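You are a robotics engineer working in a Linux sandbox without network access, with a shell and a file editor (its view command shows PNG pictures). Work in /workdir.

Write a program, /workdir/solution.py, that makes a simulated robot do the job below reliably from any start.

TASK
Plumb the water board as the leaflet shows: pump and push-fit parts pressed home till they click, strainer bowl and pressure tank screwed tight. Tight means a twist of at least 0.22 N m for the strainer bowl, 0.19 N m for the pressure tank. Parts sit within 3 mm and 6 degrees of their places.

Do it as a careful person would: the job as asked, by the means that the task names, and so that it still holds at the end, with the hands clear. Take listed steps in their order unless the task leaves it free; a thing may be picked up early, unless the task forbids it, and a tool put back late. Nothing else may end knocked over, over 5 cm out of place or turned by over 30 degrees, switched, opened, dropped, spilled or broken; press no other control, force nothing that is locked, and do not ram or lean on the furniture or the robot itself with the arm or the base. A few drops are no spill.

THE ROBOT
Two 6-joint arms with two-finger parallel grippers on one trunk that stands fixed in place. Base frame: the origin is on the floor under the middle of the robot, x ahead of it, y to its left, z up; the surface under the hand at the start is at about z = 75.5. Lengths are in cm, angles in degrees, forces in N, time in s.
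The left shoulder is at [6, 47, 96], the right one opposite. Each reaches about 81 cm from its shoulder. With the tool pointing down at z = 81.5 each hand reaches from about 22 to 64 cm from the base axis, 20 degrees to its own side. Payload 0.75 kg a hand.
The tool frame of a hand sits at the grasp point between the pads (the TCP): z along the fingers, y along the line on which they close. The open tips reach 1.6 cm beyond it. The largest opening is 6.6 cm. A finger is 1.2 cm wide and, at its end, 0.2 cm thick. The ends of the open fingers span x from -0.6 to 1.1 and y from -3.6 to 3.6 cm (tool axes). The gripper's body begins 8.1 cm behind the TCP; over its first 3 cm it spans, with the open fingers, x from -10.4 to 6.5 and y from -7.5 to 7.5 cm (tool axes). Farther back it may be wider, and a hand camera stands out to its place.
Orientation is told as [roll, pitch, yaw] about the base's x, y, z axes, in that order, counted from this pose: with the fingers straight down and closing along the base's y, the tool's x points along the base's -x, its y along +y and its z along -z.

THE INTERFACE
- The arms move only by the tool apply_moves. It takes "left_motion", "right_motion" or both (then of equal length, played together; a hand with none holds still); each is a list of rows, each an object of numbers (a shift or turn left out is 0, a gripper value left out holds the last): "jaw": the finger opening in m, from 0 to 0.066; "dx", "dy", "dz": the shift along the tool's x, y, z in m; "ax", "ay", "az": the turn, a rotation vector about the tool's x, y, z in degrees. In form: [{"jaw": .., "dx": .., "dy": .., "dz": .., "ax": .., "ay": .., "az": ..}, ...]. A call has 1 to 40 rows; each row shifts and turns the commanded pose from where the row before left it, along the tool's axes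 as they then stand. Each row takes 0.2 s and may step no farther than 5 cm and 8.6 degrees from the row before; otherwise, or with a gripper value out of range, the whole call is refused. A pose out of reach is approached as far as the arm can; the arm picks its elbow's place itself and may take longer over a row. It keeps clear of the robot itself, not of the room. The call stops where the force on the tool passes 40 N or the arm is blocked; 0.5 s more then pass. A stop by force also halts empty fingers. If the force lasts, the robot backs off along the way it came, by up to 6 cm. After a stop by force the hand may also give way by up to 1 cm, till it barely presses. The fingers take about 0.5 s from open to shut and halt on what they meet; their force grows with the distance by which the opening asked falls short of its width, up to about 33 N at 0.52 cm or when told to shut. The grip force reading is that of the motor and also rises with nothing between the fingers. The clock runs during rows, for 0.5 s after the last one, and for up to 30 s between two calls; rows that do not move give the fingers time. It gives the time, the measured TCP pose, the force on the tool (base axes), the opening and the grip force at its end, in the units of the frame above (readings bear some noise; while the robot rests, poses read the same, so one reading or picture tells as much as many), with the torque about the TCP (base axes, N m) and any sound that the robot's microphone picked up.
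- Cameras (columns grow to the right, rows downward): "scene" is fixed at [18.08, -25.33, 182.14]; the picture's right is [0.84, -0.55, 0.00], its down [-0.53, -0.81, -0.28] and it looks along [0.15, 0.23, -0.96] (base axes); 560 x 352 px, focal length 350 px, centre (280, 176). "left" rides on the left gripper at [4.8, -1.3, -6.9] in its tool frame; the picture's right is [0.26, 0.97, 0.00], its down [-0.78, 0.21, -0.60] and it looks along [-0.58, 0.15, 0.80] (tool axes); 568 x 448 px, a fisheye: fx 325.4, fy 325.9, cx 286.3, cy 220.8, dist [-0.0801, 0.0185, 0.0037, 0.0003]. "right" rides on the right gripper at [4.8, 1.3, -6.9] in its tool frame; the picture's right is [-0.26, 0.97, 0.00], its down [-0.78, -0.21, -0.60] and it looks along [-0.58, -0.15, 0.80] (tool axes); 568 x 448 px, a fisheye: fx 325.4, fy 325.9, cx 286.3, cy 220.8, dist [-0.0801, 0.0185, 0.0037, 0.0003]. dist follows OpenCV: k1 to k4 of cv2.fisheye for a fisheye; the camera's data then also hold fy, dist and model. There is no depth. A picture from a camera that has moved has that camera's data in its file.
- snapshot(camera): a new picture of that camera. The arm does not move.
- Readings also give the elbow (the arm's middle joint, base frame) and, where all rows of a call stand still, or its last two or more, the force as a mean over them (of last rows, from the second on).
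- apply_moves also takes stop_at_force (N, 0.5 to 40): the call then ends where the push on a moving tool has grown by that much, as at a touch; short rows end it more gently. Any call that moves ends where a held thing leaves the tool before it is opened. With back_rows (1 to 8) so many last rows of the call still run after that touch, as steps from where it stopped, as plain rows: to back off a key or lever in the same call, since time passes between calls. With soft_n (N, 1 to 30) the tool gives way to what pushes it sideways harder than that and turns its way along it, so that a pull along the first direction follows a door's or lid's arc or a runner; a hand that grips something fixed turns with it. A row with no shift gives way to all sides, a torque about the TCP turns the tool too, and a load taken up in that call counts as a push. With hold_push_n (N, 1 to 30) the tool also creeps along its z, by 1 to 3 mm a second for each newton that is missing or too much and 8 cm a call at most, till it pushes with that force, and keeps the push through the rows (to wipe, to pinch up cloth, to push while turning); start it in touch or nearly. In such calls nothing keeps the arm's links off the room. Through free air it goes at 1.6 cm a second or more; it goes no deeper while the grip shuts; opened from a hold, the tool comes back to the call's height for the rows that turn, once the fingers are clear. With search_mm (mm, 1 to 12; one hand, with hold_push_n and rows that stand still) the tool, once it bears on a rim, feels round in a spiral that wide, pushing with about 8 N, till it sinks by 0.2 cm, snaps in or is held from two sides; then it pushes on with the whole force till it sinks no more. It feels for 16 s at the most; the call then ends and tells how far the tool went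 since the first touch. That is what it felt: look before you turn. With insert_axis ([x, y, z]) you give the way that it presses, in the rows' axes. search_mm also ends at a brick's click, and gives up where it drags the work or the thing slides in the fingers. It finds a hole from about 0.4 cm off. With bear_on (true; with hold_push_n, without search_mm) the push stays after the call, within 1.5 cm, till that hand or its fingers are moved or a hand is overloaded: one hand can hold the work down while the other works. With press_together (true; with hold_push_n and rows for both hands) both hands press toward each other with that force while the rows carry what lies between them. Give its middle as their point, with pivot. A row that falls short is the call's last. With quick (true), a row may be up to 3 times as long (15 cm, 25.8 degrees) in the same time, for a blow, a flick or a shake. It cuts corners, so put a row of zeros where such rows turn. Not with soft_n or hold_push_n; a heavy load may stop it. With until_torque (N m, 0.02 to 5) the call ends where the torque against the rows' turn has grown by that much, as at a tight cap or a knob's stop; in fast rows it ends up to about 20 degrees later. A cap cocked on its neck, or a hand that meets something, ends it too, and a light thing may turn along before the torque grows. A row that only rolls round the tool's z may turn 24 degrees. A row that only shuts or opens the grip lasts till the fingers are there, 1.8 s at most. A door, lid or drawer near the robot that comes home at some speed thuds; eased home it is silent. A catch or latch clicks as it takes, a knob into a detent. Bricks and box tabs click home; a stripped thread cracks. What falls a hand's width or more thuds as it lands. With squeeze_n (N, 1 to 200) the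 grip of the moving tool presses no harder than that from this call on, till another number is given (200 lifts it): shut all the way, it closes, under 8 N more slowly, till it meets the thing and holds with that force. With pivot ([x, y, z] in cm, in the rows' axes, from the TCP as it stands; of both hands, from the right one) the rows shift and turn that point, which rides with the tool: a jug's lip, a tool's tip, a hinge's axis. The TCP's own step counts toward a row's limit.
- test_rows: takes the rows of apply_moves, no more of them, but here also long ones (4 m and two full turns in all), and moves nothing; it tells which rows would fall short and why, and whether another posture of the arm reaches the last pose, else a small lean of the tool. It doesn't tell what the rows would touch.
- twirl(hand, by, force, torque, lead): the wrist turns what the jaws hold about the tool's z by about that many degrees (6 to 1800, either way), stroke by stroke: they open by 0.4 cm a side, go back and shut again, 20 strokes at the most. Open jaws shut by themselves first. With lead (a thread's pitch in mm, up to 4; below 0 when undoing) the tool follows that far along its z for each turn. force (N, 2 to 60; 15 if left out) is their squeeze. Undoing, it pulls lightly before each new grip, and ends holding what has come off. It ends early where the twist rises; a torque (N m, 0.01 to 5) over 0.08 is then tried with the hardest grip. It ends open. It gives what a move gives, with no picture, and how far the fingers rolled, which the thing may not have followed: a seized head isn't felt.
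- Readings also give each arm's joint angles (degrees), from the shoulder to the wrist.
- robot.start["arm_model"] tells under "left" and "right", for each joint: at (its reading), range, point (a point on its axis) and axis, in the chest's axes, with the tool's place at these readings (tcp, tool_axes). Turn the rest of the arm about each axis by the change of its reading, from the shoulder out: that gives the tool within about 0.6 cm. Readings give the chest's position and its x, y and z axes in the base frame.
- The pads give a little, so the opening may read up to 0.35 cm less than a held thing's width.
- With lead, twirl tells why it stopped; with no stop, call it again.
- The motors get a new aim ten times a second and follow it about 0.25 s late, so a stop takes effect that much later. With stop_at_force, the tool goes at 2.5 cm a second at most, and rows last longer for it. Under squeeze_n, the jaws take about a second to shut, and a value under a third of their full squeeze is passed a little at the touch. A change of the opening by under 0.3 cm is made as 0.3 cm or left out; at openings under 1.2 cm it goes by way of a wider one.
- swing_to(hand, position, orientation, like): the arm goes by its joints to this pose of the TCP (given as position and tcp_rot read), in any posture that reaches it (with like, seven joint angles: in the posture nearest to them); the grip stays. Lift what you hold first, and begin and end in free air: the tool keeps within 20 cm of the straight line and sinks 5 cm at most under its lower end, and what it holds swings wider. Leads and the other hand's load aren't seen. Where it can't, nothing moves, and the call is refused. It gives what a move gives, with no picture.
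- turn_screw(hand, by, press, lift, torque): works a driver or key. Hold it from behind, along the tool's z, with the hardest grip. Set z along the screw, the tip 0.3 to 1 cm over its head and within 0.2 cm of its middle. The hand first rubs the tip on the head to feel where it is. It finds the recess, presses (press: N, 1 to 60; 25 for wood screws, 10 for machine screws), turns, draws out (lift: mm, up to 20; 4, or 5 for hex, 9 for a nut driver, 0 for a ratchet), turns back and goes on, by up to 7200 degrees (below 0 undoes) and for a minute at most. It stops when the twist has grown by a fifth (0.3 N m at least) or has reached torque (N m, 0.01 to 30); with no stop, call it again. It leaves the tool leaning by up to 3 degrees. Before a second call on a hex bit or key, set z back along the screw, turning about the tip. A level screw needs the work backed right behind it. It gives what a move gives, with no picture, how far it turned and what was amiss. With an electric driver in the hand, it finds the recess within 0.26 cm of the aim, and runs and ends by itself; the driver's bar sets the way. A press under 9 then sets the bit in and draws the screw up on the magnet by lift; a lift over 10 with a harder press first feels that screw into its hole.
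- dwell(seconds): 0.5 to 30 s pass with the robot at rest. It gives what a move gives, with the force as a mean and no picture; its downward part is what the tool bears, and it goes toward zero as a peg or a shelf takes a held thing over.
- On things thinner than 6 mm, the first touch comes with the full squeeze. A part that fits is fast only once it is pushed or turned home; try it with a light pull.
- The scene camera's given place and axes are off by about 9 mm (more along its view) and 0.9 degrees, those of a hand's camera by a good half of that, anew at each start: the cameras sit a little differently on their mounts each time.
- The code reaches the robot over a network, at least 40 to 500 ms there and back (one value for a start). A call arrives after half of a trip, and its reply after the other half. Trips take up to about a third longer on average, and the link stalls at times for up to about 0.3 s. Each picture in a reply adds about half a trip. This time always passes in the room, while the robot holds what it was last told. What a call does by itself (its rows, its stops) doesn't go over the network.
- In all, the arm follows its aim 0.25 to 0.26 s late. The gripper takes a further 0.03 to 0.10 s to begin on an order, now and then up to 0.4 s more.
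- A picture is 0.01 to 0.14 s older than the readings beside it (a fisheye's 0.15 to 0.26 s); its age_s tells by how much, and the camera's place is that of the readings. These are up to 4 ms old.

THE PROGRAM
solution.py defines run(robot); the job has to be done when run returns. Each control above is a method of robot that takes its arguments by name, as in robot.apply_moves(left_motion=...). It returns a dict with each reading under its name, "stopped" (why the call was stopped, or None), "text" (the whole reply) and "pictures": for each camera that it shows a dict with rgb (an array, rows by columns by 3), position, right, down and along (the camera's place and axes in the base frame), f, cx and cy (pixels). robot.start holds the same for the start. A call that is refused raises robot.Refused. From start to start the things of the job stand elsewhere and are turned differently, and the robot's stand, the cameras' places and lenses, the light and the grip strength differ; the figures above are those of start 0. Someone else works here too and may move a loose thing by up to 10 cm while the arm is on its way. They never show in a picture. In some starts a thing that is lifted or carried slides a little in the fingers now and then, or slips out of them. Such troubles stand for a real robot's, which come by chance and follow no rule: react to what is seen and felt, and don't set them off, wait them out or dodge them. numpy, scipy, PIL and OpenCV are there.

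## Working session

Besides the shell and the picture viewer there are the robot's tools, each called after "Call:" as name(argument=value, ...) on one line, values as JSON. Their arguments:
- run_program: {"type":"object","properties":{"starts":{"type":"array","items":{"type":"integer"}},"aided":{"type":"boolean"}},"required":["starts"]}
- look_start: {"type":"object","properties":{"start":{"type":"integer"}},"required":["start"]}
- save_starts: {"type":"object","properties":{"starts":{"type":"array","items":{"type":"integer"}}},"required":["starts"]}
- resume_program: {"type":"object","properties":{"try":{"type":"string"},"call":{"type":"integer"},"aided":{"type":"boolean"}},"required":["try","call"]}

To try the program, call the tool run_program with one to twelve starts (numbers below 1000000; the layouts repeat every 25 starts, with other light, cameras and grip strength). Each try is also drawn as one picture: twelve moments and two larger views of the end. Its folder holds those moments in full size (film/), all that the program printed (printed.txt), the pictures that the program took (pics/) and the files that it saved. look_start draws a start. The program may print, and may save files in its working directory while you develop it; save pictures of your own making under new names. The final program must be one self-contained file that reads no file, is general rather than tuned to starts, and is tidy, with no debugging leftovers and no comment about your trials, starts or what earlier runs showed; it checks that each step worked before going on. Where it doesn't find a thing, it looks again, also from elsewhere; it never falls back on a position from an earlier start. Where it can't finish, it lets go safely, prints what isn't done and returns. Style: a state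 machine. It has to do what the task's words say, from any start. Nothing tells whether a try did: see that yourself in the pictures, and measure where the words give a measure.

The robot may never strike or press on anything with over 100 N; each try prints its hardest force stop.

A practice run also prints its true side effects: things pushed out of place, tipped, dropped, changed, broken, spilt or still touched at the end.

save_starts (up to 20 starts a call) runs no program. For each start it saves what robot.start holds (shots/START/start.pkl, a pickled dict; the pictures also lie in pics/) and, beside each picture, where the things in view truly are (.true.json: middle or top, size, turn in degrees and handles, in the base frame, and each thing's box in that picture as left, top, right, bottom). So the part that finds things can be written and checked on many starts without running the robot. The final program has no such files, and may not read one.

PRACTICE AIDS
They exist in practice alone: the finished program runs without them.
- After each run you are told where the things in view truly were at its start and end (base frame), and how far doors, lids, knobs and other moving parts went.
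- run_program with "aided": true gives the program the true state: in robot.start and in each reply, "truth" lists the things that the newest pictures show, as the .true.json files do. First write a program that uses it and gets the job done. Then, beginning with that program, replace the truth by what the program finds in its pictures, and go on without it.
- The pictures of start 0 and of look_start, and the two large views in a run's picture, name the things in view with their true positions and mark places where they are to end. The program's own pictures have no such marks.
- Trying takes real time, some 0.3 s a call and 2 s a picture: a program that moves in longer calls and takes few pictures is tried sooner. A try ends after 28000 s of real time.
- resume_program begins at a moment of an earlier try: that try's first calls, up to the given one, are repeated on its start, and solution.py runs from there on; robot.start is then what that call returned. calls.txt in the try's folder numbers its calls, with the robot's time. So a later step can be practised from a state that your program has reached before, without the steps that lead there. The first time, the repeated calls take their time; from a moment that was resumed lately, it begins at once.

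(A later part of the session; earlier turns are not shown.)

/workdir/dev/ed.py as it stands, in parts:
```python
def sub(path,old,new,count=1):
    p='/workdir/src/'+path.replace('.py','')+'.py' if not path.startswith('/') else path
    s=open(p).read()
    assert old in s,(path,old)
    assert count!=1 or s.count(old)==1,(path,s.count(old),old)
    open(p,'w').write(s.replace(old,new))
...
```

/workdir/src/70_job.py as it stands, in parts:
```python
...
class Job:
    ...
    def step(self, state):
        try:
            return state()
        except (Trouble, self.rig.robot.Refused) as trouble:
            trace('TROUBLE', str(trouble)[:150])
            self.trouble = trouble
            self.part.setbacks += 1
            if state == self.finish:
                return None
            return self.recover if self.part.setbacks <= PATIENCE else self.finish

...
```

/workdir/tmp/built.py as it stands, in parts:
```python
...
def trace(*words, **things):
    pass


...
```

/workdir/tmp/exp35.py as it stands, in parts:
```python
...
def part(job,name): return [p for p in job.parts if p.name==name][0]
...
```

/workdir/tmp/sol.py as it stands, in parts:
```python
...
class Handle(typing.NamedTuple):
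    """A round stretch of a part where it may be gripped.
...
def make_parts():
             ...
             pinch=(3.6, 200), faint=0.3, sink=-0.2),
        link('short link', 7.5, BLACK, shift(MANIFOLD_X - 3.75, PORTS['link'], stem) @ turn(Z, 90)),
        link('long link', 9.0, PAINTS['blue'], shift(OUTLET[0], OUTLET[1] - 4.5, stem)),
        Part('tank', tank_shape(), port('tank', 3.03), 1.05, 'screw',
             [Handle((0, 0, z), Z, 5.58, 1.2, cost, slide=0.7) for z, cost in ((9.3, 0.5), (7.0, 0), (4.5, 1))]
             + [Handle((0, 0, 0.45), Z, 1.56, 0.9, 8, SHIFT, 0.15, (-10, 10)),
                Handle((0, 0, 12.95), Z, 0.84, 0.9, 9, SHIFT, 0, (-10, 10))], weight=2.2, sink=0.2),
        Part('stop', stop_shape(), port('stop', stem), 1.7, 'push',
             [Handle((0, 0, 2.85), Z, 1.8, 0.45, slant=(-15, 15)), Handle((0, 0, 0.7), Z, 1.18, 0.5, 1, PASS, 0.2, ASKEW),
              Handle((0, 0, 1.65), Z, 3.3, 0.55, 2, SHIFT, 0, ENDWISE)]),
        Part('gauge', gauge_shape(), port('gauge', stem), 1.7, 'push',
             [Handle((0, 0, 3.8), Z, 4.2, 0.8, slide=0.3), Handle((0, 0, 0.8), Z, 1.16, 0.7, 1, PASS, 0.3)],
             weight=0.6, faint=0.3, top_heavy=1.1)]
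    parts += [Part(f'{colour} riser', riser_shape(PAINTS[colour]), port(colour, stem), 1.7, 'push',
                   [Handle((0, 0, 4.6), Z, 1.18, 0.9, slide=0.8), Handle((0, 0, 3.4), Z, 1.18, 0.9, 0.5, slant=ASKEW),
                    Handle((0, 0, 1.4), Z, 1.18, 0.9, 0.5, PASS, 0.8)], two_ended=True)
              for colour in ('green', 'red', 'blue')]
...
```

```bash
cd /workdir && cat src/60_eyes.py src/62_find.py
```

```text
# ---------------------------------------------------------------- looking and calibrating

CAMERA = stiffness(0.25, 0.1)            # how well a calibrated arm knows its camera's pose


def best_pose(view, body, others, poses, blur, samples=160):
    """Scores of a stack of poses of the body, judged by the edges that it shows at its own pose."""
    outline = Outline(view, body, others, hidden_by_hand=False)
    if len(outline) < 8:
        return np.zeros(len(poses))
    outline.thin(samples)
    return np.concatenate([edge_scores(outline, view.project(carry(chunk, outline.local)), blur)
                           for chunk in np.array_split(poses, len(poses) // 500 + 1)])


def grid(*axes):
    return np.array(list(itertools.product(*axes)), float)


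def steps(reach, size):
    return np.arange(-round(reach / size), round(reach / size) + 1) * size


class Eyes:
    """Takes pictures, and learns from them where the cameras and the hands truly are."""

    def __init__(self, rig):
        self.rig = rig
        self.board = Body('board', board_shape())
        self.sightings = []

    def view(self, arm):
        """A new picture of an arm's camera, placed by the arm's calibration."""
        view = View(self.rig.robot.snapshot(camera=arm.side)['pictures'][arm.side])
        arm.joints = arm.nominal_joints(view.pose @ inverse(arm.stated_mount))
        arm.follow()
        other = self.rig.other(arm)
        view.arm, view.joints, view.width = arm, arm.joints, arm.width
        view.beside = finger_bodies(other.tool, other.width) + [Body('palm', PALM, other.tool)]
        self.place(view)
        return view

    @staticmethod
    def place(view, camera=None):
        arm = view.arm
        view.pose = arm.forward(view.joints) @ arm.mount if camera is None else camera
        view.hand = finger_bodies(view.pose @ inverse(arm.mount), view.width) + view.beside

    @staticmethod
    def fit_mount(arm, views):
        """Corrects a camera's place on its hand by the outline of the open fingers, which stay dark in all views."""
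        light = np.percentile([view.rgb.mean(-1) for view in views], 75, axis=0)
        clear = np.clip((light / np.median(light) - 0.35) / 0.45, 0, 1)[..., None]
        view, fingers = copy.copy(views[0]), finger_bodies(np.eye(4), OPEN)
        view.rgb, view.blurred = clear * WOOD + (1 - clear) * BLACK, {}
        view.pose, view.hand = arm.stated_mount, []
        shifts = translations(grid(steps(1.4, 0.14), steps(1.4, 0.14), steps(1.5, 0.3)))
        scores = sum(best_pose(view, finger, fingers, inverse(shifts) @ finger.pose, 6, 60) for finger in fingers)
        view.pose = shifts[scores.argmax()] @ arm.stated_mount
        fit = Fit([view], fingers, {view: stiffness(0.35, 0.4)}, anchors={view: arm.stated_mount})
        trace('mount', fit=fit, step=offset(arm.stated_mount, view.pose))
        if min(fit.support(finger)[0] for finger in fingers) < 0.6:
            raise Trouble(f'the {arm.side} camera did not see its fingers')
        arm.mount = view.pose

    def find_board(self, view):
        """Searches the whole working area for the board."""
        board, found = self.board, []
        board.pose = shift(48, 0, BOARD_TOP)
        places = translations(grid(48 + steps(12, 1), steps(22, 1), [BOARD_TOP]))
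        tip = view.arm.forward(view.joints)[:3, 3]
        poses = np.concatenate([turn_about(tip, Z, yaw) @ places for yaw in steps(8, 4)])
        scores = best_pose(view, board, [], poses, 7)
        for _ in range(5):
            board.pose = poses[scores.argmax()]
            scores[norm(poses[:, :3, 3] - board.position) < 2.5] = 0
            fit = Fit([view], [board], {board: stiffness(3, 1.5)}, spreads=(16, 10, 6, 3, 1.5))
            found.append((fit.support()[1] * (fit.support()[0] > 0.55), board.pose))
        count, seen = max(found, key=lambda item: item[0])
        board.pose = shift(*seen[:2, 3], BOARD_TOP) @ turn(Z, heading(seen[:3, 0]))
        if count < 100:
            board.pose = None
            return False
        self.place(view, board.pose @ inverse(seen) @ view.pose)
        return self.sight(view, 0)

    def sight(self, view, doubt):
        """Notes where the camera is by the board, to calibrate the arm by. It may be off by doubt degrees."""
        if len(Outline(view, self.board, [])) < 150:
            return False
        if doubt:
            tip = view.arm.forward(view.joints)[:3, 3]
            turns = grid(steps(doubt, 1.2), steps(doubt, 1.2), steps(1.3 * doubt, 2))
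            poses = np.tile(np.eye(4), (len(turns), 1, 1))
            poses[:, :3, :3] = Rotation.from_rotvec(turns, degrees=True).as_matrix()
            poses = shift(tip) @ poses @ shift(-tip)
            scores = best_pose(view, self.board, [], poses @ self.board.pose, 5) - 2e-4 * dot(turns, turns)
            self.place(view, inverse(poses[scores.argmax()]) @ view.pose)
        fit = Fit([view], [self.board], {view: stiffness(2, 1)}, self.rig.bodies,
                  spreads=(12, 7, 4, 2, 1.3) if doubt else (5, 2.5, 1.3))
        share, count = fit.support()
        if share < 0.55 or count < 50:
            return False
        self.note(view, fit.seen)
        return True

    def note(self, view, information):
        floor = np.linalg.inv(stiffness(0.1, 0.04))
        information = np.linalg.solve(np.eye(6) + information @ floor, information)
        self.sightings.append((view.arm, view.joints, inverse(self.board.pose) @ view.pose,
                               (information + information.T) / 2))

    def calibrate(self, move_board):
        """Finds the errors of both arms, and the board's place, that best explain all sightings."""
        arms, size = self.rig.arms, len(ERROR_SPREAD)
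        spread = np.r_[ERROR_SPREAD, ERROR_SPREAD, np.full(3, 10 if move_board else 1e-4)]
        owners, joints, cameras, informations = (np.array(column) for column in zip(*self.sightings))

        def board_at(x):
            return nudged(self.board.pose, np.r_[0, 0, x[-1], x[-3:-1], 0])

        def misses(x):
            expected = np.zeros(cameras.shape)
            for arm, error in zip(arms, x[:2 * size].reshape(2, size)):
                expected[owners == arm] = arm.forward(joints[owners == arm], error) @ arm.mount
            return offset(expected, board_at(x) @ cameras)

        x = np.r_[arms[0].error, arms[1].error, 0, 0, 0]
        for _ in range(4 if move_board else 1):
            here = misses(x)
            jacobian = np.stack([(misses(x + 1e-3 * e) - here) / 1e-3 for e in np.eye(len(x))], -1)
            weights = informations / np.sqrt(1 + np.einsum('ni,nij,nj->n', here, informations, here) / 12)[:, None, None]
            matrix = np.einsum('nia,nij,njb->ab', jacobian, weights, jacobian, optimize=True) + np.diag(spread ** -2)
            x = x - np.linalg.solve(matrix, np.einsum('nia,nij,nj->a', jacobian, weights, here) + x / spread ** 2)
        arms[0].error, arms[1].error = x[:2 * size].reshape(2, size)
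        self.board.pose = board_at(x)
        return misses(np.r_[x[:-3], 0, 0, 0])

    def orient(self, views):
        """Finds the board and calibrates both arms by a first round of views."""
        for arm in self.rig.arms:
            self.fit_mount(arm, [view for view in views if view.arm is arm])
        for view in views:
            self.place(view)
        central = sorted(views, key=lambda view: norm(view.on_level(view.centre, BOARD_TOP) - (50, 0, BOARD_TOP)))
        if not any(self.find_board(view) for view in central[:8]):
            raise Trouble('the board was not found')
        for final in (False, True):
            for view in central:
                known = sum(sighting[0] is view.arm for sighting in self.sightings)
                self.place(view)
                if self.sight(view, 0 if final else 6 if known < 3 else 2.4) and not final:
                    self.calibrate(True)
            if not final:
                self.sightings = []
        if min(sum(sighting[0] is arm for sighting in self.sightings) for arm in self.rig.arms) < 3:
            raise Trouble('a camera saw too little of the board')
        self.calibrate(True)
        for view in views:
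            self.place(view)

    def anchor(self, view):
        """Places a close view by the board; tells whether enough of the board showed."""
        fit = Fit([view], [self.board], {view: stiffness(0.6, 0.3)}, self.rig.bodies, spreads=(12, 6, 3, 1.5))
        share, count = fit.support()
        trace('anchor', fit=fit)
        if share < 0.35 or share * count < 14:
            self.place(view)
            return False
        self.place(view, view.pose)
        self.note(view, fit.seen)
        return True

    def spot(self, part, views, options, doubt):
        """Fits the part from the best of these optional poses on; tells the share of its edges that were found."""
        start, others = part.pose, [body for body in self.rig.bodies if body is not part]
        misses = norm(carry(options, part.shape.marks) - carry(start, part.shape.marks)).mean(1)
        scores = sum(best_pose(view, part, [*others, *view.hand], options, 4, 100) for view in views) / len(views)
        part.pose = options[(scores - 0.03 * misses).argmax()]
        fit = Fit(views, [part], {part: doubt}, others, spreads=(8, 4, 2.5, 1.5), anchors={part: start})
        share, count = fit.support()
        if not part.folds:
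            part.pose = shift(part.position - start[:3, 3]) @ swing(start[:3, 3], start[:3, 2], part.pose[:3, 2]) @ start
        trace('spot', fit=fit, step=offset(start, part.pose))
        return share * count / (count + 5)

    def spot_standing(self, part, view, reach, level):
        """Corrects the pose of a part that is at rest within reach of where it is believed to be, its middle near the level."""
        middle = part.middle
        yaws = steps(12 * reach, 6) if part.folds or abs(part.pose[2, 2]) < 0.95 else [0]
        options = np.concatenate([translations(grid(steps(reach, reach / 8), steps(reach, reach / 8), [0]))
                                  @ turn_about(middle, Z, yaw) @ part.pose for yaw in yaws])
        tilt = 3 if part.leans else 0.3
        share = self.spot(part, [view], options, tied(part, shift(middle), (tilt, tilt, 10), (reach, reach, 0.35)))
        sight, drift = part.middle - view.position, part.middle[2] - level
        part.pose = shift(sight * (np.clip(drift, -0.35, 0.35) - drift) / min(sight[2], -0.5 * norm(sight))) @ part.pose
        return share

    def spot_seated(self, part, views, seat):
        """Fits a part that lies in its seat or askew on it."""
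        part.pose = seat
        tilts = [np.eye(4), *(turn(axis, 15) for axis in turn(Z, np.arange(0, 360, 45))[:, :3, 0])]
        places = translations(grid(steps(0.6, 0.2), steps(0.6, 0.2), np.arange(-0.3, 1.6, 0.3))) @ seat
        return self.spot(part, views, np.concatenate([places @ tilt for tilt in tilts]), stiffness(8, 0.6))

    def spot_held(self, arm, views, hand, reach):
        """Corrects the grip by which the arm holds its load; tells whether it was seen. hand is where the tool truly is."""
        part, pads, several, found = arm.load, hand @ shift(PAD), len(views) > 1, []
        for size in (reach, 1.5, 2.6)[:2 + several]:
            part.pose = hand @ inverse(arm.grip)
            slides = translations(grid(steps(size, size / 5), [0], steps(size, size / 5)))
            options = np.concatenate([pads @ slides @ turn(Y, swung) @ inverse(pads) @ part.pose
                                      for swung in steps(20 * size, 4)])
            hinge = frame(hand[:3, 1], part.pose[:3, :3] @ arm.handle.axis, pads[:3, 3])
            turns = np.array([8 if arm.handle.use == SHIFT or arm.handle.radius else 0.8, 10 * size, 6 * size])
            turns *= (1 + several) * (0.1 if part.shape.clear else 0.5)
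            share = self.spot(part, views, options, tied(part, hinge, turns, (0.4 * size, 0.4 * size, 0.1)))
            if share > part.faint:
                found.append((share - 0.06 * size, part.pose))
            if share > part.faint + 0.2 * several:
                break
        if found:
            arm.grip = inverse(max(found, key=lambda item: item[0])[1]) @ hand
        arm.follow()
        return bool(found)
# ---------------------------------------------------------------- finding things

CELL, CORNER, CELLS = 0.6, np.array([18.0, -78.0, TABLE + 0.2]), (120, 260, 16)


def resting_poses(part):
    """The ways in which a part can rest on a level surface, with its middle over the origin."""
    points, tilts = part.shape.edges(part.shape.middle + 1000 * Y)[0] - part.shape.middle, np.arange(-2, 183, 2)
    poses = []
    for spin in np.arange(0, 360 / part.folds, 90) if part.folds else [0]:
        turns = turn(Y, tilts) @ turn(Z, spin)
        heights = -carry(turns, points)[..., 2].min(1)
        masses = heights + part.top_heavy * turns[:, 2, 2]
        for k in range(1, len(tilts) - 1):
            stable = masses[k] <= masses[max(k - 5, 0):k + 6].min()
            if stable and (spin == 0 or 0 < tilts[k] < 180) and not (part.two_ended and tilts[k] > 170):
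                poses.append((heights[k], shift(0, 0, heights[k]) @ turns[k] @ shift(-part.shape.middle)))
    lowest = min(height for height, _ in poses)
    return [rest for k, (height, rest) in enumerate(poses) if k == 0 or height < 1.5 * lowest]


def swatches(body, count=40):
    """Points spread just under a body's upper surface, and their colours."""
    spots = np.c_[grid(*2 * [np.linspace(-1, 1, 41) * body.shape.reach]), np.zeros(41 * 41)]
    found = []
    for way in [Z] + [unit(Z + side) for side in (X, Y, -X, -Y)]:
        eye = body.middle + 100 * way
        rays = unit(carry(frame(way, X + Y, body.middle), spots) - eye)
        depth, colour, _, index = cast([body], eye, rays)
        found.append(np.c_[eye + rays[index == 0] * (depth[index == 0, None] + 0.3), colour[index == 0]])
    found = np.vstack(found)
    return np.hsplit(found[np.random.default_rng(0).choice(len(found), count)], 2)


def alike(tones, wanted, paler=1.0, richer=1.0):
    """How much each tone is like the wanted one, or a paler or richer shade of it, from 0 to 1."""
    hues, hue = tones[..., 1:], wanted[..., 1:]
    miss = hues - hue * np.clip(dot(hues, hue) / (dot(hue, hue) + 1e-6), paler, richer)[..., None]
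    spread = 0.14 + 0.15 * norm(hue - tone(WOOD)[1:])
    return np.exp(-0.5 * (dot(miss, miss) / spread ** 2 + ((tones[..., 0] - wanted[..., 0]) / 0.45) ** 2))


class Survey:
    """A set of views, searched for things that aren't among the known bodies."""

    def __init__(self, views, known):
        self.views, self.known, self.volumes = views, known, {}

    def evidence(self):
        """For each view: its tones, how unexplained they are, the cells that it sees and their pixels."""
        centres, evidence = CORNER + CELL * np.indices(CELLS).reshape(3, -1).T, []
        for view in self.views:
            columns, rows = view.size // 3
            pixels = grid(np.arange(rows), np.arange(columns))[:, ::-1] * 3 + 1
            rays = view.rays(pixels)
            depth, colour, _, index = cast([*self.known, *view.hand], view.position, rays)
            tones = tone(cv2.resize(view.rgb[:3 * rows, :3 * columns], (columns, rows), interpolation=cv2.INTER_AREA))
            tones, level = tones.reshape(-1, 3), (view.on_level(pixels, TABLE) - CORNER) / CELL
            wood = (index < 0) & ((level > 0) & (level < CELLS))[:, :2].all(1) & (norm(tones - tone(WOOD)) < 0.7)
            if wood.sum() > 100:
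                tones = tones - np.median(tones[wood], 0) + tone(WOOD)
            at = view.project(centres)
            cells = np.flatnonzero(view.shows(at))
            at = (at[cells] // 3).astype(np.int32) @ np.array([1, columns], np.int32)
            free = norm(centres[cells] - view.position) < depth[at] + 0.5
            evidence.append((tones, 1 - alike(tones, tone(colour)), cells[free].astype(np.int32), at[free]))
        return evidence

    def volume(self, colour):
        """For each cell, how well the views agree that something new of this colour stands out there."""
        if colour not in self.volumes:
            total, count = np.zeros(np.prod(CELLS), np.float32), np.full(np.prod(CELLS), 0.5, np.float32)
            for tones, new, cells, at in self.evidence:
                total[cells] += (alike(tones, tone(colour), 0.7, 1.5) * new)[at]
                count[cells] += 1
            agreed = (total / count).reshape(CELLS)
            self.volumes[colour] = (agreed - cv2.blur(agreed, (25, 25))).ravel()
        return self.volumes[colour]

    def guesses(self, part, count):
        """The poses at rest at which the part's colours agree best with the views."""
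        places = np.indices(CELLS[:2]).reshape(2, -1).T
        places = places[(np.abs(CORNER[:2] + CELL * places - self.known[0].position[:2] - (7, 0)) < (27, 60)).all(1)]
        spots = np.c_[CORNER[:2] + CELL * places, np.full(len(places), TABLE + 0.5)]
        levels = np.full(len(places), TABLE)
        for body in self.known:
            if body.name in ('board', 'rack', 'holder'):
                levels[body.distance(spots, 1.0) < 0] = body.position[2]
        strides = np.array([CELLS[1] * CELLS[2], CELLS[2], 1])
        starts = places @ strides[:2] + np.round((levels - TABLE) / CELL).astype(int)
        chosen = []
        for rest in resting_poses(part):
            points, colours = swatches(Body('guess', part.shape, rest))
            low = points[:, 2] < 7
            volumes = [self.volume(tuple(colour)) for colour in colours[low]]
            weights = np.minimum(norm(tone(colours[low]) - tone(WOOD)), 1) ** 2
            found, yaws = [], np.arange(0, 360, 15) if part.folds or abs(rest[2, 2]) < 0.99 else [0]
            for yaw in yaws:
                jumps = np.maximum(np.round((carry(turn(Z, yaw), points[low]) - 0.2 * Z) / CELL), (-99, -99, 0)).astype(int)
                scores = np.average([volume.take(starts + jump, mode='clip')
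                                     for volume, jump in zip(volumes, jumps @ strides)], 0, weights)
                for _ in range(3 if len(yaws) > 1 else 20):
                    best = scores.argmax()
                    found.append((scores[best], shift(*spots[best, :2], levels[best]) @ turn(Z, yaw) @ rest))
                    scores[norm(spots - spots[best]) < 2] = -1
            chosen += [item for item in sorted(found, key=lambda item: -item[0])[:24] if self.is_free(part, item[1])]
        best = max([score for score, _ in chosen], default=0)
        judged = [self.glance(part, guess, score / best) for score, guess in chosen if score > 0.25 * best]
        chosen = []
        for _, guess in sorted(judged, key=lambda item: -item[0]):
            if len(chosen) < count and all(unlikeness(part, guess, other) > 0.3 * part.shape.reach for other in chosen):
                chosen.append(guess)
        return chosen

    def is_free(self, part, guess):
        marks = carry(guess, part.shape.marks)
        return all(np.mean(body.distance(marks, 0.0) < -0.4) < 0.1 for body in self.known)

    def glance(self, part, guess, colours):
        """A quick rating of a guess by its edges, and the guess shifted to where they agree best."""
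        part.pose = guess
        poses = translations(grid(steps(0.6, 0.2), steps(0.6, 0.2), [0])) @ guess
        scores = sum((best_pose(view, part, [], poses, 2.5, 50) for view in self.showing(part)[:3]), np.zeros(len(poses)))
        return scores.max() / 3 + 0.2 * colours, poses[scores.argmax()]

    def showing(self, body):
        """The views that show the body past the fingers, the nearest first."""
        marks, shown = carry(body.pose, body.shape.marks[:12]), []
        for view in sorted(self.views, key=lambda view: norm(view.position - body.middle)):
            inside = view.shows(view.project(marks))
            if len(shown) < 8 and inside.mean() > 0.3:
                clear = cast(view.hand, view.position, unit(marks - view.position))[0] > norm(marks - view.position)
                shown += [view] * bool((inside & clear).mean() > 0.4)
        return shown

    def nearest(self, body, count):
        """The views that show most of the body's edges."""
        return sorted(self.showing(body), key=lambda view: -Outline(view, body, self.known).weights.sum())[:count]

    def check(self, body, guess, doubt):
        """Fits the body from the guess on; tells the share of its edges that were found."""
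        body.pose = guess
        views = [copy.copy(view) for view in self.nearest(body, 4)]
        fit = Fit(views, [body], {body: doubt} | dict.fromkeys(views, CAMERA), self.known, spreads=(8, 4, 2.5, 1.5))
        share, count = fit.support()
        return share * count / (count + 5), body.pose

    def find_stand(self, stand, around):
        """Searches the neighbourhood of a pose for one of the big things that stay on the table."""
        stand.pose = around
        poses = np.concatenate([translations(grid(steps(12, 0.8), steps(12, 0.8), [0])) @ around @ turn(Z, yaw)
                                for yaw in steps(20, 4)])
        scores, found = sum(best_pose(view, stand, self.known, poses, 6, 100) for view in self.nearest(stand, 3)), []
        for _ in range(3):
            guess = poses[np.argmax(scores)]
            scores = scores * (norm(poses[:, :3, 3] - guess[:3, 3]) > 2)
            found.append(self.check(stand, guess, stiffness((0.05, 0.05, 4), (1, 1, 0.05))))
        share, stand.pose = max(found, key=lambda item: item[0])
        return share

    def find_at_home(self, part, home):
        """Tells whether the part is where its stand keeps it."""
        share, _ = self.check(part, home, stiffness((0.3, 0.3, 10), 0.3))
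        part.pose, part.leans = levelled(part, home), False
        return share > part.faint

    def find_part(self, part):
        """Tries the part wherever its colours show; tells the share of its edges at the best place."""
        found = [(*self.check(part, guess, stiffness((5, 5, 12), (0.8, 0.8, 0.3))), guess) for guess in self.guesses(part, 4)]
        share, leaning, guess = max(found, key=lambda item: item[0], default=(0, None, None))
        if leaning is None:
            part.pose = None
            return 0
        upright = swing(carry(leaning, part.shape.middle), leaning[:3, :3] @ guess[2, :3], Z) @ leaning
        part.leans = self.check(part, upright, stiffness((0.2, 0.2, 12), (0.8, 0.8, 0.3)))[0] < share - 0.06
        part.pose = leaning if part.leans else levelled(part, guess)
        return share


def levelled(part, rest):
    """The part's pose, brought to the height that it has when it rests on its support."""
    return shift(0, 0, carry(rest, part.shape.middle)[2] - part.middle[2]) @ part.pose


def unlikeness(part, a, b):
    """How far the part's ends lie apart between two poses, apart from turns that don't show."""
    ends = part.shape.middle + part.shape.reach * np.array([Z, -Z, X * (part.folds == 1), Y * (part.folds == 1)])
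    gap = norm(carry(a, ends) - carry(b, ends)).max()
    return max(gap, part.shape.reach * norm(np.cross(a[:3, 1], b[:3, 1]))) if part.folds == 2 else gap


def homes(part, rack, holder):
    """The poses in which the two stands keep a part."""
    colour = part.name.split()[0]
    places = {'ring': (rack, -4.5, 0.5, 0.8, 0), 'bowl': (rack, -11.5, 4, 0, 0), 'tank': (holder, 4, -4, -1, 0),
              'long link': (holder, -6, 0, -1.7, 0), 'short link': (holder, 3.25, 4.5, -1.7, 90),
              f'{colour} riser': (rack, 3.5, {'blue': -5.2, 'red': 5.2}.get(colour, 0), -1.8, 0),
              f'{colour} valve': (rack, 11.5, {'red': -5.2, 'green': 5.2}.get(colour, 0), 0, 0)}
    if part.name not in places:
        return []
    stand, x, y, z, yaw = places[part.name]
    return [stand.pose @ shift(x, y, z) @ turn(Z, yaw)]
```

```bash
cd /workdir && cat src/65_plan.py; cat dev/ed.py; cat dev/exp_full.py
```

```text
# ---------------------------------------------------------------- choosing grips and viewpoints

APPROACH, HOVER = 6.5, 3.0               # free way before a grip, and over a seat's mouth
SIGHT = unit((-0.3, 0, 0.95))            # a line of sight that the fingers leave free, in the tool frame
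LOOKS = np.array([turn(Z, h) @ turn(Y, -tilt) @ pose(FINGERS_DOWN) @ turn(Z, roll)
                  for tilt in (0, 15, 30, 45, 58) for h in (range(-90, 91, 18) if tilt else [0])
                  for roll in (0, 45, -45, 90, -90, 180)])
MEETING = np.array([36.0, 0.0, 100.0])
TUMBLES = np.array([pose(r, MEETING) for r in Rotation.random(600, random_state=0).as_matrix()])
GRAZE = -0.12                            # how far the hand's padded outline may reach into things, if it must
BENT = 50                                # degrees of the elbow under which friction reads like a hard push
HANDING, LAYING = 9, 12                  # the cost of a handover, and of laying a part down

# A way to go on with a held part: where the part is to be brought, and with which grip the other hand takes it there.
Way = collections.namedtuple('Way', 'cost kind place index')


def stretch(joints):
    return (np.maximum(75 - joints[..., 2], 0) / 24) ** 2


def awkwardness(joints):
    """A cost for postures that are stretched out, twisted or near a joint's limit; infinite out of reach."""
    slack = Arm.slack(joints)
    cost = 10 / np.maximum(slack, 1) + np.abs(joints[..., 3]) / 90 + np.abs(joints[..., 5]) / 200 + stretch(joints)
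    return np.where(slack > 1.5, cost, np.inf)


def tightness(gaps, least=GRAZE):
    """A cost for passing close by something; high for grazing it, and infinite for a gap under the least."""
    return np.where(gaps > 0.03, 1.5 / (np.maximum(gaps, 0) + 0.25), np.where(gaps > least, 15 - 60 * gaps, np.inf))


def backed(tools, distance, rise=0):
    """Poses so far back from these, and higher by rise for each centimetre."""
    moved = tools @ shift(0, 0, -distance)
    moved[..., 2, 3] += distance * rise
    return moved


def floor_gaps(tools, width):
    """How high the hand stays over the level z = 0."""
    balls = placed(tools, hand_balls(width))
    return (balls[..., 2] - balls[..., 3]).min(-1)


def strokes(reachable):
    """How many spins in a row can be reached when turning clockwise from each spin."""
    counts, going = np.zeros(reachable.shape), reachable.copy()
    for k in range(1, len(SPINS)):
        going &= np.roll(reachable, k, -1)
        counts += going
    return counts


class Planner:
    """Finds ways to hold and to see things that are in reach and keep clear."""

    def __init__(self, rig, board):
        self.rig, self.board = rig, board

    def efforts(self, arm, tools, widths, moves, skip, push=0, least=GRAZE):
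        """The cost of pushing down so hard at each tool pose, with the hand also passing through the moves from it."""
        joints = arm.solve(tools)
        leads = COMPLIANCE[1] * push * norm(tools[:, :2, 3] - arm.shoulder[:2]) / 100
        costs, gaps = awkwardness(joints + leads[:, None] * SHOULDER), np.full(len(tools), 3.0)
        stages = [joints] + [arm.solve(moved) for moved in moves]
        for stage in stages[1:]:
            costs[(arm.slack(stage) < -1) | (np.abs(stage - joints).max(-1) > 50)] = np.inf
        for stage in stages:
            for width in np.unique(widths):
                chosen = np.flatnonzero(np.isfinite(costs) & (widths == width) & (gaps > least))
                if len(chosen):
                    gaps[chosen] = np.minimum(gaps[chosen], self.rig.gaps(arm.balls(stage[chosen], width), skip))
        return costs + tightness(gaps, least) + arm.staleness(tools)

    def pick_costs(self, arm, part, place, grips, least=GRAZE, wanted=True):
        """The cost of taking the part from a place with each of the wanted grips."""
        costs = np.where(wanted, grips.costs, np.inf)
        valid = np.isfinite(costs)
        tools = place @ grips.poses[valid]
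        moves = [backed(tools, back, grips.rises[valid]) for back in (APPROACH / 2, APPROACH)] + [shift(0, 0, HOVER + 1) @ tools]
        costs[valid] += (self.efforts(arm, tools, grips.openings[valid], moves, [part], least=least)
                         + angle(tools[:, :3, 2], -Z) / 60)
        return costs

    def odd_grips(self, arm, part, handle, roll):
        """Breeds grips that are shallow, slanted or off the handle's middle, for a part in a tight spot."""
        random = np.random.default_rng(part.setbacks)
        low, high = np.transpose([(0, 360), (0, 180), sorted((0.25, handle.bite)), (-handle.slide, handle.slide), handle.slant,
                                  (-0.27, 0.27), (0, 1)])

        def poses(genes):
            return grip_poses(handle, *genes.T[:2], roll, *genes.T[2:6])

        def variant(bite, _, slant, shove, rise):
            skew = 5 * round(abs(slant - np.mean(handle.slant)) / 5)
            width = handle.diameter / np.cos(np.radians(skew)) + 1.1 * np.tan(np.radians(skew))
            cost = handle.cost + 1 + skew / 12 + 3 * abs(handle.bite - bite) + 2 * abs(shove) + rise
            return handle._replace(diameter=width, cost=cost, use=SHIFT if skew > 5 else handle.use, play=0.8, rise=rise)

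        genes = low + (high - low) * random.random((40000, 7)) ** (1, 1, 3, 1, 1, 1, 1)
        tools = part.pose @ poses(genes)
        genes = genes[(tools[:, 2, 2] < -0.3) & np.isfinite(awkwardness(arm.solve(tools)))][:1000]
        for spread in (0.3, 0.25, 0.2, 0.15, 0.1, 0.05, 0):
            grips = Grips(part, poses(genes), [variant(*each[2:]) for each in genes])
            if not spread or not len(genes):
                return grips
            best = genes[cheapest(self.pick_costs(arm, part, part.pose, grips, -1.2), 25)]
            young = np.repeat(best, 8, 0) + spread * np.r_[25, 25, (high - low)[2:]] * random.normal(size=(8 * len(best), 7))
            young[:, 2:] = np.clip(young[:, 2:], low[2:], high[2:])
            genes = np.vstack([best, young])

    def fixing_costs(self, arm, part, grips, widths):
        """The cost of fixing the part with each grip, at each of the spins that its seat allows."""
        spins = np.arange(0, 360, 360 / part.folds if part.folds else 10 if part.joint == 'screw' else 5)
        seats = self.board.pose @ part.seat @ turn(Z, spins)
        tools = (seats @ grips[:, None]).reshape(-1, 4, 4)
        above = shift(0, 0, part.depth + HOVER) @ tools
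        if part.joint == 'drop':
            tools = shift(0, 0, part.depth + 0.5) @ tools
        moves = [tools @ shift(0, 0, -APPROACH / 2), above]
        widths = np.minimum(np.repeat(widths, len(seats)) + 0.8, OPEN)
        costs = self.efforts(arm, tools, widths, moves, [part], part.push).reshape(len(grips), len(seats))
        joints = arm.solve(tools).reshape(costs.shape + (6,))
        costs += stretch(joints) / 2
        if part.joint == 'screw':
            elbows = np.where(np.isfinite(costs), joints[..., 2], 0)
            counts = strokes(elbows > np.clip(elbows.max(1, keepdims=True) - 12, 0, BENT))
            costs = np.where(counts >= 3, costs + 50 / (counts + 1), np.inf)
        lean = angle(grips[:, :3, 2], -Z)[:, None]
        return costs + (lean / 35) ** 2 + (lean / 55) ** 8, seats

    def ways_on(self, arm, grip, handle, outlook):
        """Yields the ways to go on from a grip, the simplest first. Each comes after the least that it can cost."""
        part = outlook.part
        yield 0
        if handle.use == FIX:
            costs, places = self.fixing_costs(arm, part, grip[None], [handle.diameter])
            yield Way(costs.min(), 'fix', places[costs.argmin()], None)
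        if handle.use != SHIFT:
            yield HANDING + 4
            yield self.passing(arm, part, grip, handle.diameter, outlook.fixing[self.rig.other(arm)] + HANDING)
        yield LAYING + 6
        yield self.resting_place(arm, grip, handle.diameter, outlook)
        if handle.use != SHIFT:
            yield 2 * HANDING + 8
            yield self.passing(arm, part, grip, handle.diameter, outlook.passing[self.rig.other(arm)] + HANDING)

    def way_on(self, *held, limit=np.inf, depth=4):
        """The cheapest way on, if there is one under the limit among the first few kinds."""
        best = Way(limit, None, None, None)
        for way in self.ways_on(*held):
            if isinstance(way, Way):
                best = min(best, way, key=lambda each: each.cost)
            elif way >= best.cost or (depth := depth - 1) < 0:
                break
        return best

    def pick_for(self, part):
        """The arm, the grip and the handle to pick the part up with, minding what has to follow."""
        outlook, picks, best = Outlook(self, part), [], (np.inf, None, None, None)
        for arm in self.rig.arms:
            costs = self.pick_costs(arm, part, part.pose, part.grips)
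            totals = costs + outlook.fixing[arm]
            if totals.min() < best[0]:
                best = totals.min(), arm, part.grips, totals.argmin()
            picks += [(costs[k], arm, part.grips, k) for k in varied(costs, 30)]
        if min([pick[0] for pick in picks], default=np.inf) > 7:
            for arm, handle, roll in itertools.product(self.rig.arms, part.handles, (0, 180)):
                grips = self.odd_grips(arm, part, handle, roll)
                costs = self.pick_costs(arm, part, part.pose, grips)
                picks += [(costs[k], arm, grips, k) for use in (FIX, PASS, SHIFT)
                          for k in cheapest(np.where(grips.uses == use, costs, np.inf), 1)]
        for rank, (cost, arm, grips, index) in enumerate(sorted(picks, key=lambda pick: pick[0])):
            way = self.way_on(arm, grips.poses[index], grips.handles[index], outlook, limit=best[0] - cost,
                              depth=4 if rank < (16 if best[0] > 40 else 4) else 2)
            if way.kind:
                best = cost + way.cost, arm, grips, index
        if best[1] is None:
            raise Trouble(f'no grip on the {part.name} is in reach')
        _, arm, grips, index = best
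        return arm, grips.poses[index], grips.handles[index]

    def passing(self, giver, part, grip, width, costs):
        """The best handover, given what each grip will cost the taker afterwards."""
        taker, grips, best = self.rig.other(giver), part.grips, Way(np.inf, None, None, None)
        costs = costs + grips.beside(grip, width, costs < costs.min() + 12)
        giving = awkwardness(giver.solve(TUMBLES @ grip))
        places, giving = TUMBLES[np.isfinite(giving)], giving[np.isfinite(giving)]
        for index in cheapest(costs, 25):
            tools = places @ grips.poses[index]
            taking = awkwardness(taker.solve(tools)) + awkwardness(taker.solve(tools @ shift(0, 0, -APPROACH)))
            total = costs[index] + giving + taking / 2 + taker.staleness(tools)
            for k in cheapest(np.where(total < best.cost, total, np.inf), 3):
                first, second = (arm.balls(arm.solve(tool), width) for arm, tool in ((giver, places[k] @ grip), (taker, tools[k])))
                if self.rig.gaps(np.vstack([first, second]), [part]) > 1.5 and ball_gaps(first[-8:], second[-8:]) > 1:
                    best = Way(total[k], 'pass', places[k], index)
                    break
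        return best

    def swing_range(self, arm, tool, axis_point):
        """How far the open hand can turn each way from this pose, round an upright axis."""
        ends = []
        for way in (-1, 1):
            angles = way * np.arange(0, 340, 5)
            joints = arm.solve(turn_about(axis_point, Z, angles) @ tool)
            gaps = self.rig.gaps(arm.balls(joints, min(arm.handle.diameter + 1.1, OPEN)), [arm.load])
            free = (arm.slack(joints) > 4) & (gaps > 0.15) & (joints[:, 2] > min(BENT, joints[0, 2] - 10))
            free = free[1:] & (np.abs(np.diff(joints, axis=0)).max(1) < 20)
            ends.append(angles[np.cumprod(free).sum()])
        return ends

    def resting_place(self, arm, grip, width, outlook):
        """The best place on the table or the board to lay the part down, for a better grip afterwards."""
        rig, part, grips, best = self.rig, outlook.part, outlook.part.grips, Way(np.inf, None, None, None)
        spots = carry(self.board.pose, grid(np.arange(-11, 17, 2.5), np.arange(-54, 55, 2.5), [0]))
        spots[:, 2] = np.where(self.board.distance(spots - Z, 1.0) < 0, BOARD_TOP, TABLE)
        spots = spots[rig.gaps(np.c_[spots + 2 * Z, np.zeros(len(spots))][:, None], [part]) > 1.9]
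        handy = np.minimum(*(norm(spots[:, :2] - each.shoulder[:2] - (32, 20 * each.sign)) for each in rig.arms))
        worst = min(costs.min() for costs in outlook.fixing.values()) + 3 * HANDING + handy / 8
        for rest in resting_poses(part):
            rests = rest @ turn(Z, np.arange(part.folds) * 360 / part.folds if part.folds else SPINS)
            rest = rests[floor_gaps(rests @ grip, width + 1).argmax()]
            if floor_gaps(rest @ grip, width + 1) < -0.3 or carry(rest, part.shape.middle)[2] > 5:
                continue
            places, hopes = translations(spots)[:, None] @ turn(Z, np.arange(0, 360, 30)) @ rest, worst[:, None]
            for taker, costs in outlook.onward.items():
                costs = costs + tightness(floor_gaps(rest @ grips.poses, grips.openings.max())) + 2
                for index in varied(costs, 20):
                    hopes = np.minimum(hopes, costs[index] + awkwardness(taker.solve(places @ grips.poses[index])))
            if not part.folds and abs(rest[2, 2]) > 0.99:
                hopes = hopes.min(1, keepdims=True)
            costs = LAYING + awkwardness(arm.solve(places @ grip)) + arm.staleness(places @ grip)
            hopes = costs + hopes
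            for k in zip(*np.unravel_index(cheapest(hopes.ravel(), 600), hopes.shape)):
                if hopes[k] < best.cost - 1 and self.has_room(arm, part, places[k], grip, width):
                    cost = costs[k] + min(worst[k[0]], outlook.prospect(places[k]))
                    best = min(best, Way(cost, 'lay', places[k], None), key=lambda way: way.cost)
        return best

    def has_room(self, arm, part, place, grip, width):
        """Whether the part can be laid at the place, clear of other things and of the board's edge."""
        marks = carry(place, part.shape.marks)
        feet = marks[marks[:, 2] < marks[:, 2].min() + 1.2]
        over_board = self.board.distance(np.c_[feet[:, :2], np.full(len(feet), BOARD_TOP - 1)], 1.0) < 0
        return (over_board.all() == over_board.any()
                and self.rig.gaps(np.c_[marks + 2 * Z, np.zeros(len(marks))], [part]) > 1.8
                and self.rig.gaps(arm.balls(arm.solve(shift(Z) @ place @ grip), width + 1), [part]) > 0.4)

    def viewpoint(self, arm, target, distances, merit, skip=(), clear=3):
        """A posture whose camera has a free view of the target. merit gives a cost for lines of sight.

        Things within clear of the target may be in the way.
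        """
        other = self.rig.other(arm)
        looks = turn(Z, heading(target - arm.shoulder)) @ LOOKS
        tools = np.concatenate([shift(target) @ looks @ shift(-arm.mount[:3, 3] - d * SIGHT) for d in distances])
        joints = arm.solve(tools)
        sights = target - carry(tools, arm.mount[:3, 3])
        costs = awkwardness(joints) + np.abs(joints - arm.joints).max(1) / 150 + merit(sights)
        for chosen in np.array_split(cheapest(costs, 240), 6):
            if len(chosen):
                lines = target - unit(sights[chosen])[:, None] * np.linspace(clear, norm(sights[chosen]) - 3, 10).T[..., None]
                lines = np.concatenate([lines, np.zeros(lines.shape[:2] + (1,))], -1)
                free = np.minimum(self.rig.gaps(lines, skip), ball_gaps(lines, other.balls(other.joints, other.width)))
                room = self.rig.clearance(arm, joints[chosen], OPEN)
                total = costs[chosen] + tightness(free) + tightness(room - 2.2) / 2
                if np.isfinite(total.min()):
                    return joints[chosen[total.argmin()]]
        raise NoWay(f'no free view for the {arm.side} camera')


class Outlook:
    """What the rest of the way to its seat costs with a part, for each arm and each of the part's grips."""

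    def __init__(self, planner, part):
        self.planner, self.part, self.fixing, self.prospects = planner, part, {}, {}
        grips = part.grips
        for arm in planner.rig.arms:
            costs = np.where(grips.uses == FIX, grips.costs, np.inf)[::grips.stride]
            valid = np.flatnonzero(np.isfinite(costs))
            chosen = valid * grips.stride
            costs[valid] += planner.fixing_costs(arm, part, grips.poses[chosen], grips.widths[chosen])[0].min(1)
            self.fixing[arm] = np.repeat(costs, grips.stride)

    def passing(self):
        """The costs if the part is handed over, and fixed by the other arm."""
        grips, result = self.part.grips, {}
        for taker, fixing in self.fixing.items():
            costs = np.full(len(fixing), np.inf)
            for k in varied(fixing, 3):
                costs = np.minimum(costs, HANDING + grips.costs + grips.beside(grips.poses[k], grips.widths[k]) + fixing[k])
            result[self.planner.rig.other(taker)] = np.repeat(costs.reshape(-1, grips.stride).min(1), grips.stride)
        return result

    def onward(self):
        """The costs by the best means: fixing the part, handing it over, or laying it down once more."""
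        return {arm: np.min([costs, self.passing[arm] + 4, self.part.grips.costs + LAYING + 6 + costs.min()], 0)
                for arm, costs in self.fixing.items()}

    def prospect(self, place):
        """The cost of taking the part from a place, and of the rest of the way."""
        part = self.part
        key = (place[:3, 0 if part.folds else 2:].round(2) + 0.0).tobytes()
        if key not in self.prospects:
            sample = np.arange(len(part.grips.poses)) % 3 == 0
            self.prospects[key] = min(
                np.min(costs + self.planner.pick_costs(arm, part, place, part.grips, wanted=sample & np.isfinite(costs)))
                for arm, costs in self.onward.items())
        return self.prospects[key]


def cheapest(costs, count):
    """Indices of the lowest finite costs."""
    order = np.argsort(costs)[:count]
    return order[np.isfinite(costs[order])]


def varied(costs, count):
    """Indices of the cheapest grips, no two of which differ in their spin alone."""
    spins = costs.reshape(-1, len(SPINS))
    kinds = cheapest(spins.min(1), count)
    return kinds * len(SPINS) + spins[kinds].argmin(1)
def sub(path,old,new,count=1):
    p='/workdir/src/'+path.replace('.py','')+'.py' if not path.startswith('/') else path
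    s=open(p).read()
    assert old in s,(path,old)
    assert count!=1 or s.count(old)==1,(path,s.count(old),old)
    open(p,'w').write(s.replace(old,new))
def between(path,first,last,new):
    """replace from the start of first up to (not including) last"""
    p='/workdir/src/'+path.replace('.py','')+'.py' if not path.startswith('/') else path
    s=open(p).read(); i=s.index(first); j=s.index(last,i+1) if last else len(s)
    open(p,'w').write(s[:i]+new+s[j:])
from wrap import *
import wrap as W, traceback
class J(Job):
    def step(self,state):
        try: nxt=Job.step(self,state)
        except Exception as e:
            trace('CRASH',traceback.format_exc()[-500:].replace('\n',' | ')); self.trouble=Trouble('crash'); self.part.setbacks+=3
            if state==self.finish or self.board.pose is None: return None
            nxt=self.recover if self.part.setbacks<=S.PATIENCE else self.finish
        if nxt==self.finish and not all(p.fitted for p in self.parts) and self.board.pose is not None:
            part=self.part; trace('SKIP',part.name,truth_of(self,part.name.split()[-1]))
            try: self.finish()
            except Exception: trace('CRASH',traceback.format_exc()[-500:].replace('\n',' | '))
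            if any(a.load for a in self.rig.arms): return None
            part.fitted=True
            if part.pose is None or part.middle[2]>88: part.pose=shift(0,200,0)
            for p in self.parts:
                if part.name=='pump' and 'link' in p.name or p.name==part.name.replace('riser','valve'): p.fitted=True; p.pose=p.pose if p.pose is not None else shift(0,200,0)
            return self.choose
        return nxt
def run(robot):
    S.PATIENCE=7
    job,state=begin(robot,J); state=getattr(job,state)
    while state:
        W.enter(job,state); state=job.step(state)
```

```bash
cd /workdir && python3 - <<'E'
import sys; sys.path.insert(0,'dev')
from ed import *
sub('70_job',"""            trace('TROUBLE', str(trouble)[:150])
""","""            trace('TROUBLE', str(trouble)[:150])
            print(f'Setback at the {self.part.name}: {trouble}')
""")
sub('35_jobs',"Handle((0, 0, 0.7), Z, 1.18, 0.5, 1, PASS, 0.2, ASKEW)","Handle((0, 0, 0.55), Z, 1.18, 0.5, 1, PASS, 0.2, ASKEW)")
E
awk 'length>120 && $0 !~ /^ *trace\(/ {print FILENAME":"FNR":"length": "$0}' src/*.py
```

```text
src/30_parts.py:118:127:                   upright(0, 0, 0.15, 1.9, 0.58, BRASS, rims=(0, 0), trust=2), upright(0, 0, 1.9, 2.5, 0.85, BRASS, trust=0.1),
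src/35_jobs.py:36:129:     """Poses of the tool in the part's frame; shove is how far off their middle the pads take it. Each number may be an array."""
src/35_jobs.py:40:130:     return (frame(handle.axis, across(handle.axis)[0], handle.middle) @ along(Z, slide) @ turn(Z, spin) @ shift(handle.radius * Y)
src/35_jobs.py:41:123:             @ turn(X, slant) @ turn(Y, 180 - lean) @ turn(Z, roll) @ along(X, shove - PAD[0]) @ along(Z, bite - FINGERTIP))
src/35_jobs.py:84:122:     """Ways to hold a part, as poses of the tool in its frame. Runs of stride grips differ by a spin that doesn't show."""
src/35_jobs.py:99:126:         costs, first = np.full(len(self.costs), np.inf), placed(grip, np.vstack([hand_balls(width), finger_balls(width + 1)]))
src/35_jobs.py:142:123:              [Handle((0, 0, 2.85), Z, 1.8, 0.45, slant=(-15, 15)), Handle((0, 0, 0.55), Z, 1.18, 0.5, 1, PASS, 0.2, ASKEW),
src/35_jobs.py:152:124:                    [Handle((0, 0, 4.5), Z, 2.16, 0.8, slide=0.4), Handle((0, 0, 1.1), Z, 2.16, 0.7, 1, PASS, 0.4)], folds=1)
src/50_arm.py:28:128: PALM = Shape([box((-2.6, 2.6), (-7.5, 7.5), (-12, -8), BLACK, trust=-1), box((2.6, 6.5), (-3, 3), (-12, -6.9), BLACK, trust=-1),
src/50_arm.py:45:130:                       + [(4.7, -1, -8, 2.1), (4.7, 1, -8, 2.1), (3.2, 0, -11, 2.3), (-8.2, -0.9, -12, 2.9), (-8.2, 0.9, -12, 2.9),
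src/55_rig.py:105:121:             self.hear(arm, self.robot.swing_to(hand=arm.side, position=tool[:3, 3].tolist(), orientation=angles.tolist(),
src/55_rig.py:144:123:         weights[:3, :3], weights[3:, 3:] = np.eye(3) / 0.6, np.eye(3) / 0.03 - np.outer(axis, axis) * (1 / 0.03 - 1 / 0.12)
src/55_rig.py:183:129:         """Lowers a point of the hand by so much, or till it touches, with the shoulder alone: the other joints move in jerks."""
src/55_rig.py:220:124:                 legs = [self.route(arm, np.array(ends), max(arm.width, jaw or 0), margin) for ends in zip(stops, stops[1:])]
src/60_eyes.py:132:121:             weights = informations / np.sqrt(1 + np.einsum('ni,nij,nj->n', here, informations, here) / 12)[:, None, None]
src/60_eyes.py:183:121:             part.pose = shift(part.position - start[:3, 3]) @ swing(start[:3, 3], start[:3, 2], part.pose[:3, 2]) @ start
src/60_eyes.py:188:128:         """Corrects the pose of a part that is at rest within reach of where it is believed to be, its middle near the level."""
src/60_eyes.py:207:124:         """Corrects the grip by which the arm holds its load; tells whether it was seen. hand is where the tool truly is."""
src/62_find.py:100:124:                 jumps = np.maximum(np.round((carry(turn(Z, yaw), points[low]) - 0.2 * Z) / CELL), (-99, -99, 0)).astype(int)
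src/62_find.py:124:122:         scores = sum((best_pose(view, part, [], poses, 2.5, 50) for view in self.showing(part)[:3]), np.zeros(len(poses)))
src/62_find.py:170:126:         found = [(*self.check(part, guess, stiffness((5, 5, 12), (0.8, 0.8, 0.3))), guess) for guess in self.guesses(part, 4)]
src/65_plan.py:82:129:         moves = [backed(tools, back, grips.rises[valid]) for back in (APPROACH / 2, APPROACH)] + [shift(0, 0, HOVER + 1) @ tools]
src/65_plan.py:90:127:         low, high = np.transpose([(0, 360), (0, 180), sorted((0.25, handle.bite)), (-handle.slide, handle.slide), handle.slant,
src/65_plan.py:100:121:             return handle._replace(diameter=width, cost=cost, use=SHIFT if skew > 5 else handle.use, play=0.8, rise=rise)
src/65_plan.py:110:125:             young = np.repeat(best, 8, 0) + spread * np.r_[25, 25, (high - low)[2:]] * random.normal(size=(8 * len(best), 7))
src/65_plan.py:196:131:                 first, second = (arm.balls(arm.solve(tool), width) for arm, tool in ((giver, places[k] @ grip), (taker, tools[k])))
src/65_plan.py:264:126:                 lines = target - unit(sights[chosen])[:, None] * np.linspace(clear, norm(sights[chosen]) - 3, 10).T[..., None]
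src/65_plan.py:294:124:                 costs = np.minimum(costs, HANDING + grips.costs + grips.beside(grips.poses[k], grips.widths[k]) + fixing[k])
src/65_plan.py:311:121:                 np.min(costs + self.planner.pick_costs(arm, part, place, part.grips, wanted=sample & np.isfinite(costs)))
src/70_job.py:347:125:         """Leans on the part till all of its lower end is in the seat's mouth. A broad one may tip in the fingers instead."""
src/70_job.py:376:125:             tilt = turn_about(self.seat[:3, 3] + self.part.depth / 2 * Z, turn(Z, way)[:3, 0], 2 if self.part.broad else 3.5)
src/70_job.py:521:121:         part.pose, part.entered, part.leans = shift(0, 0, np.clip(self.height(), 0, part.depth)) @ self.seat, True, False
```

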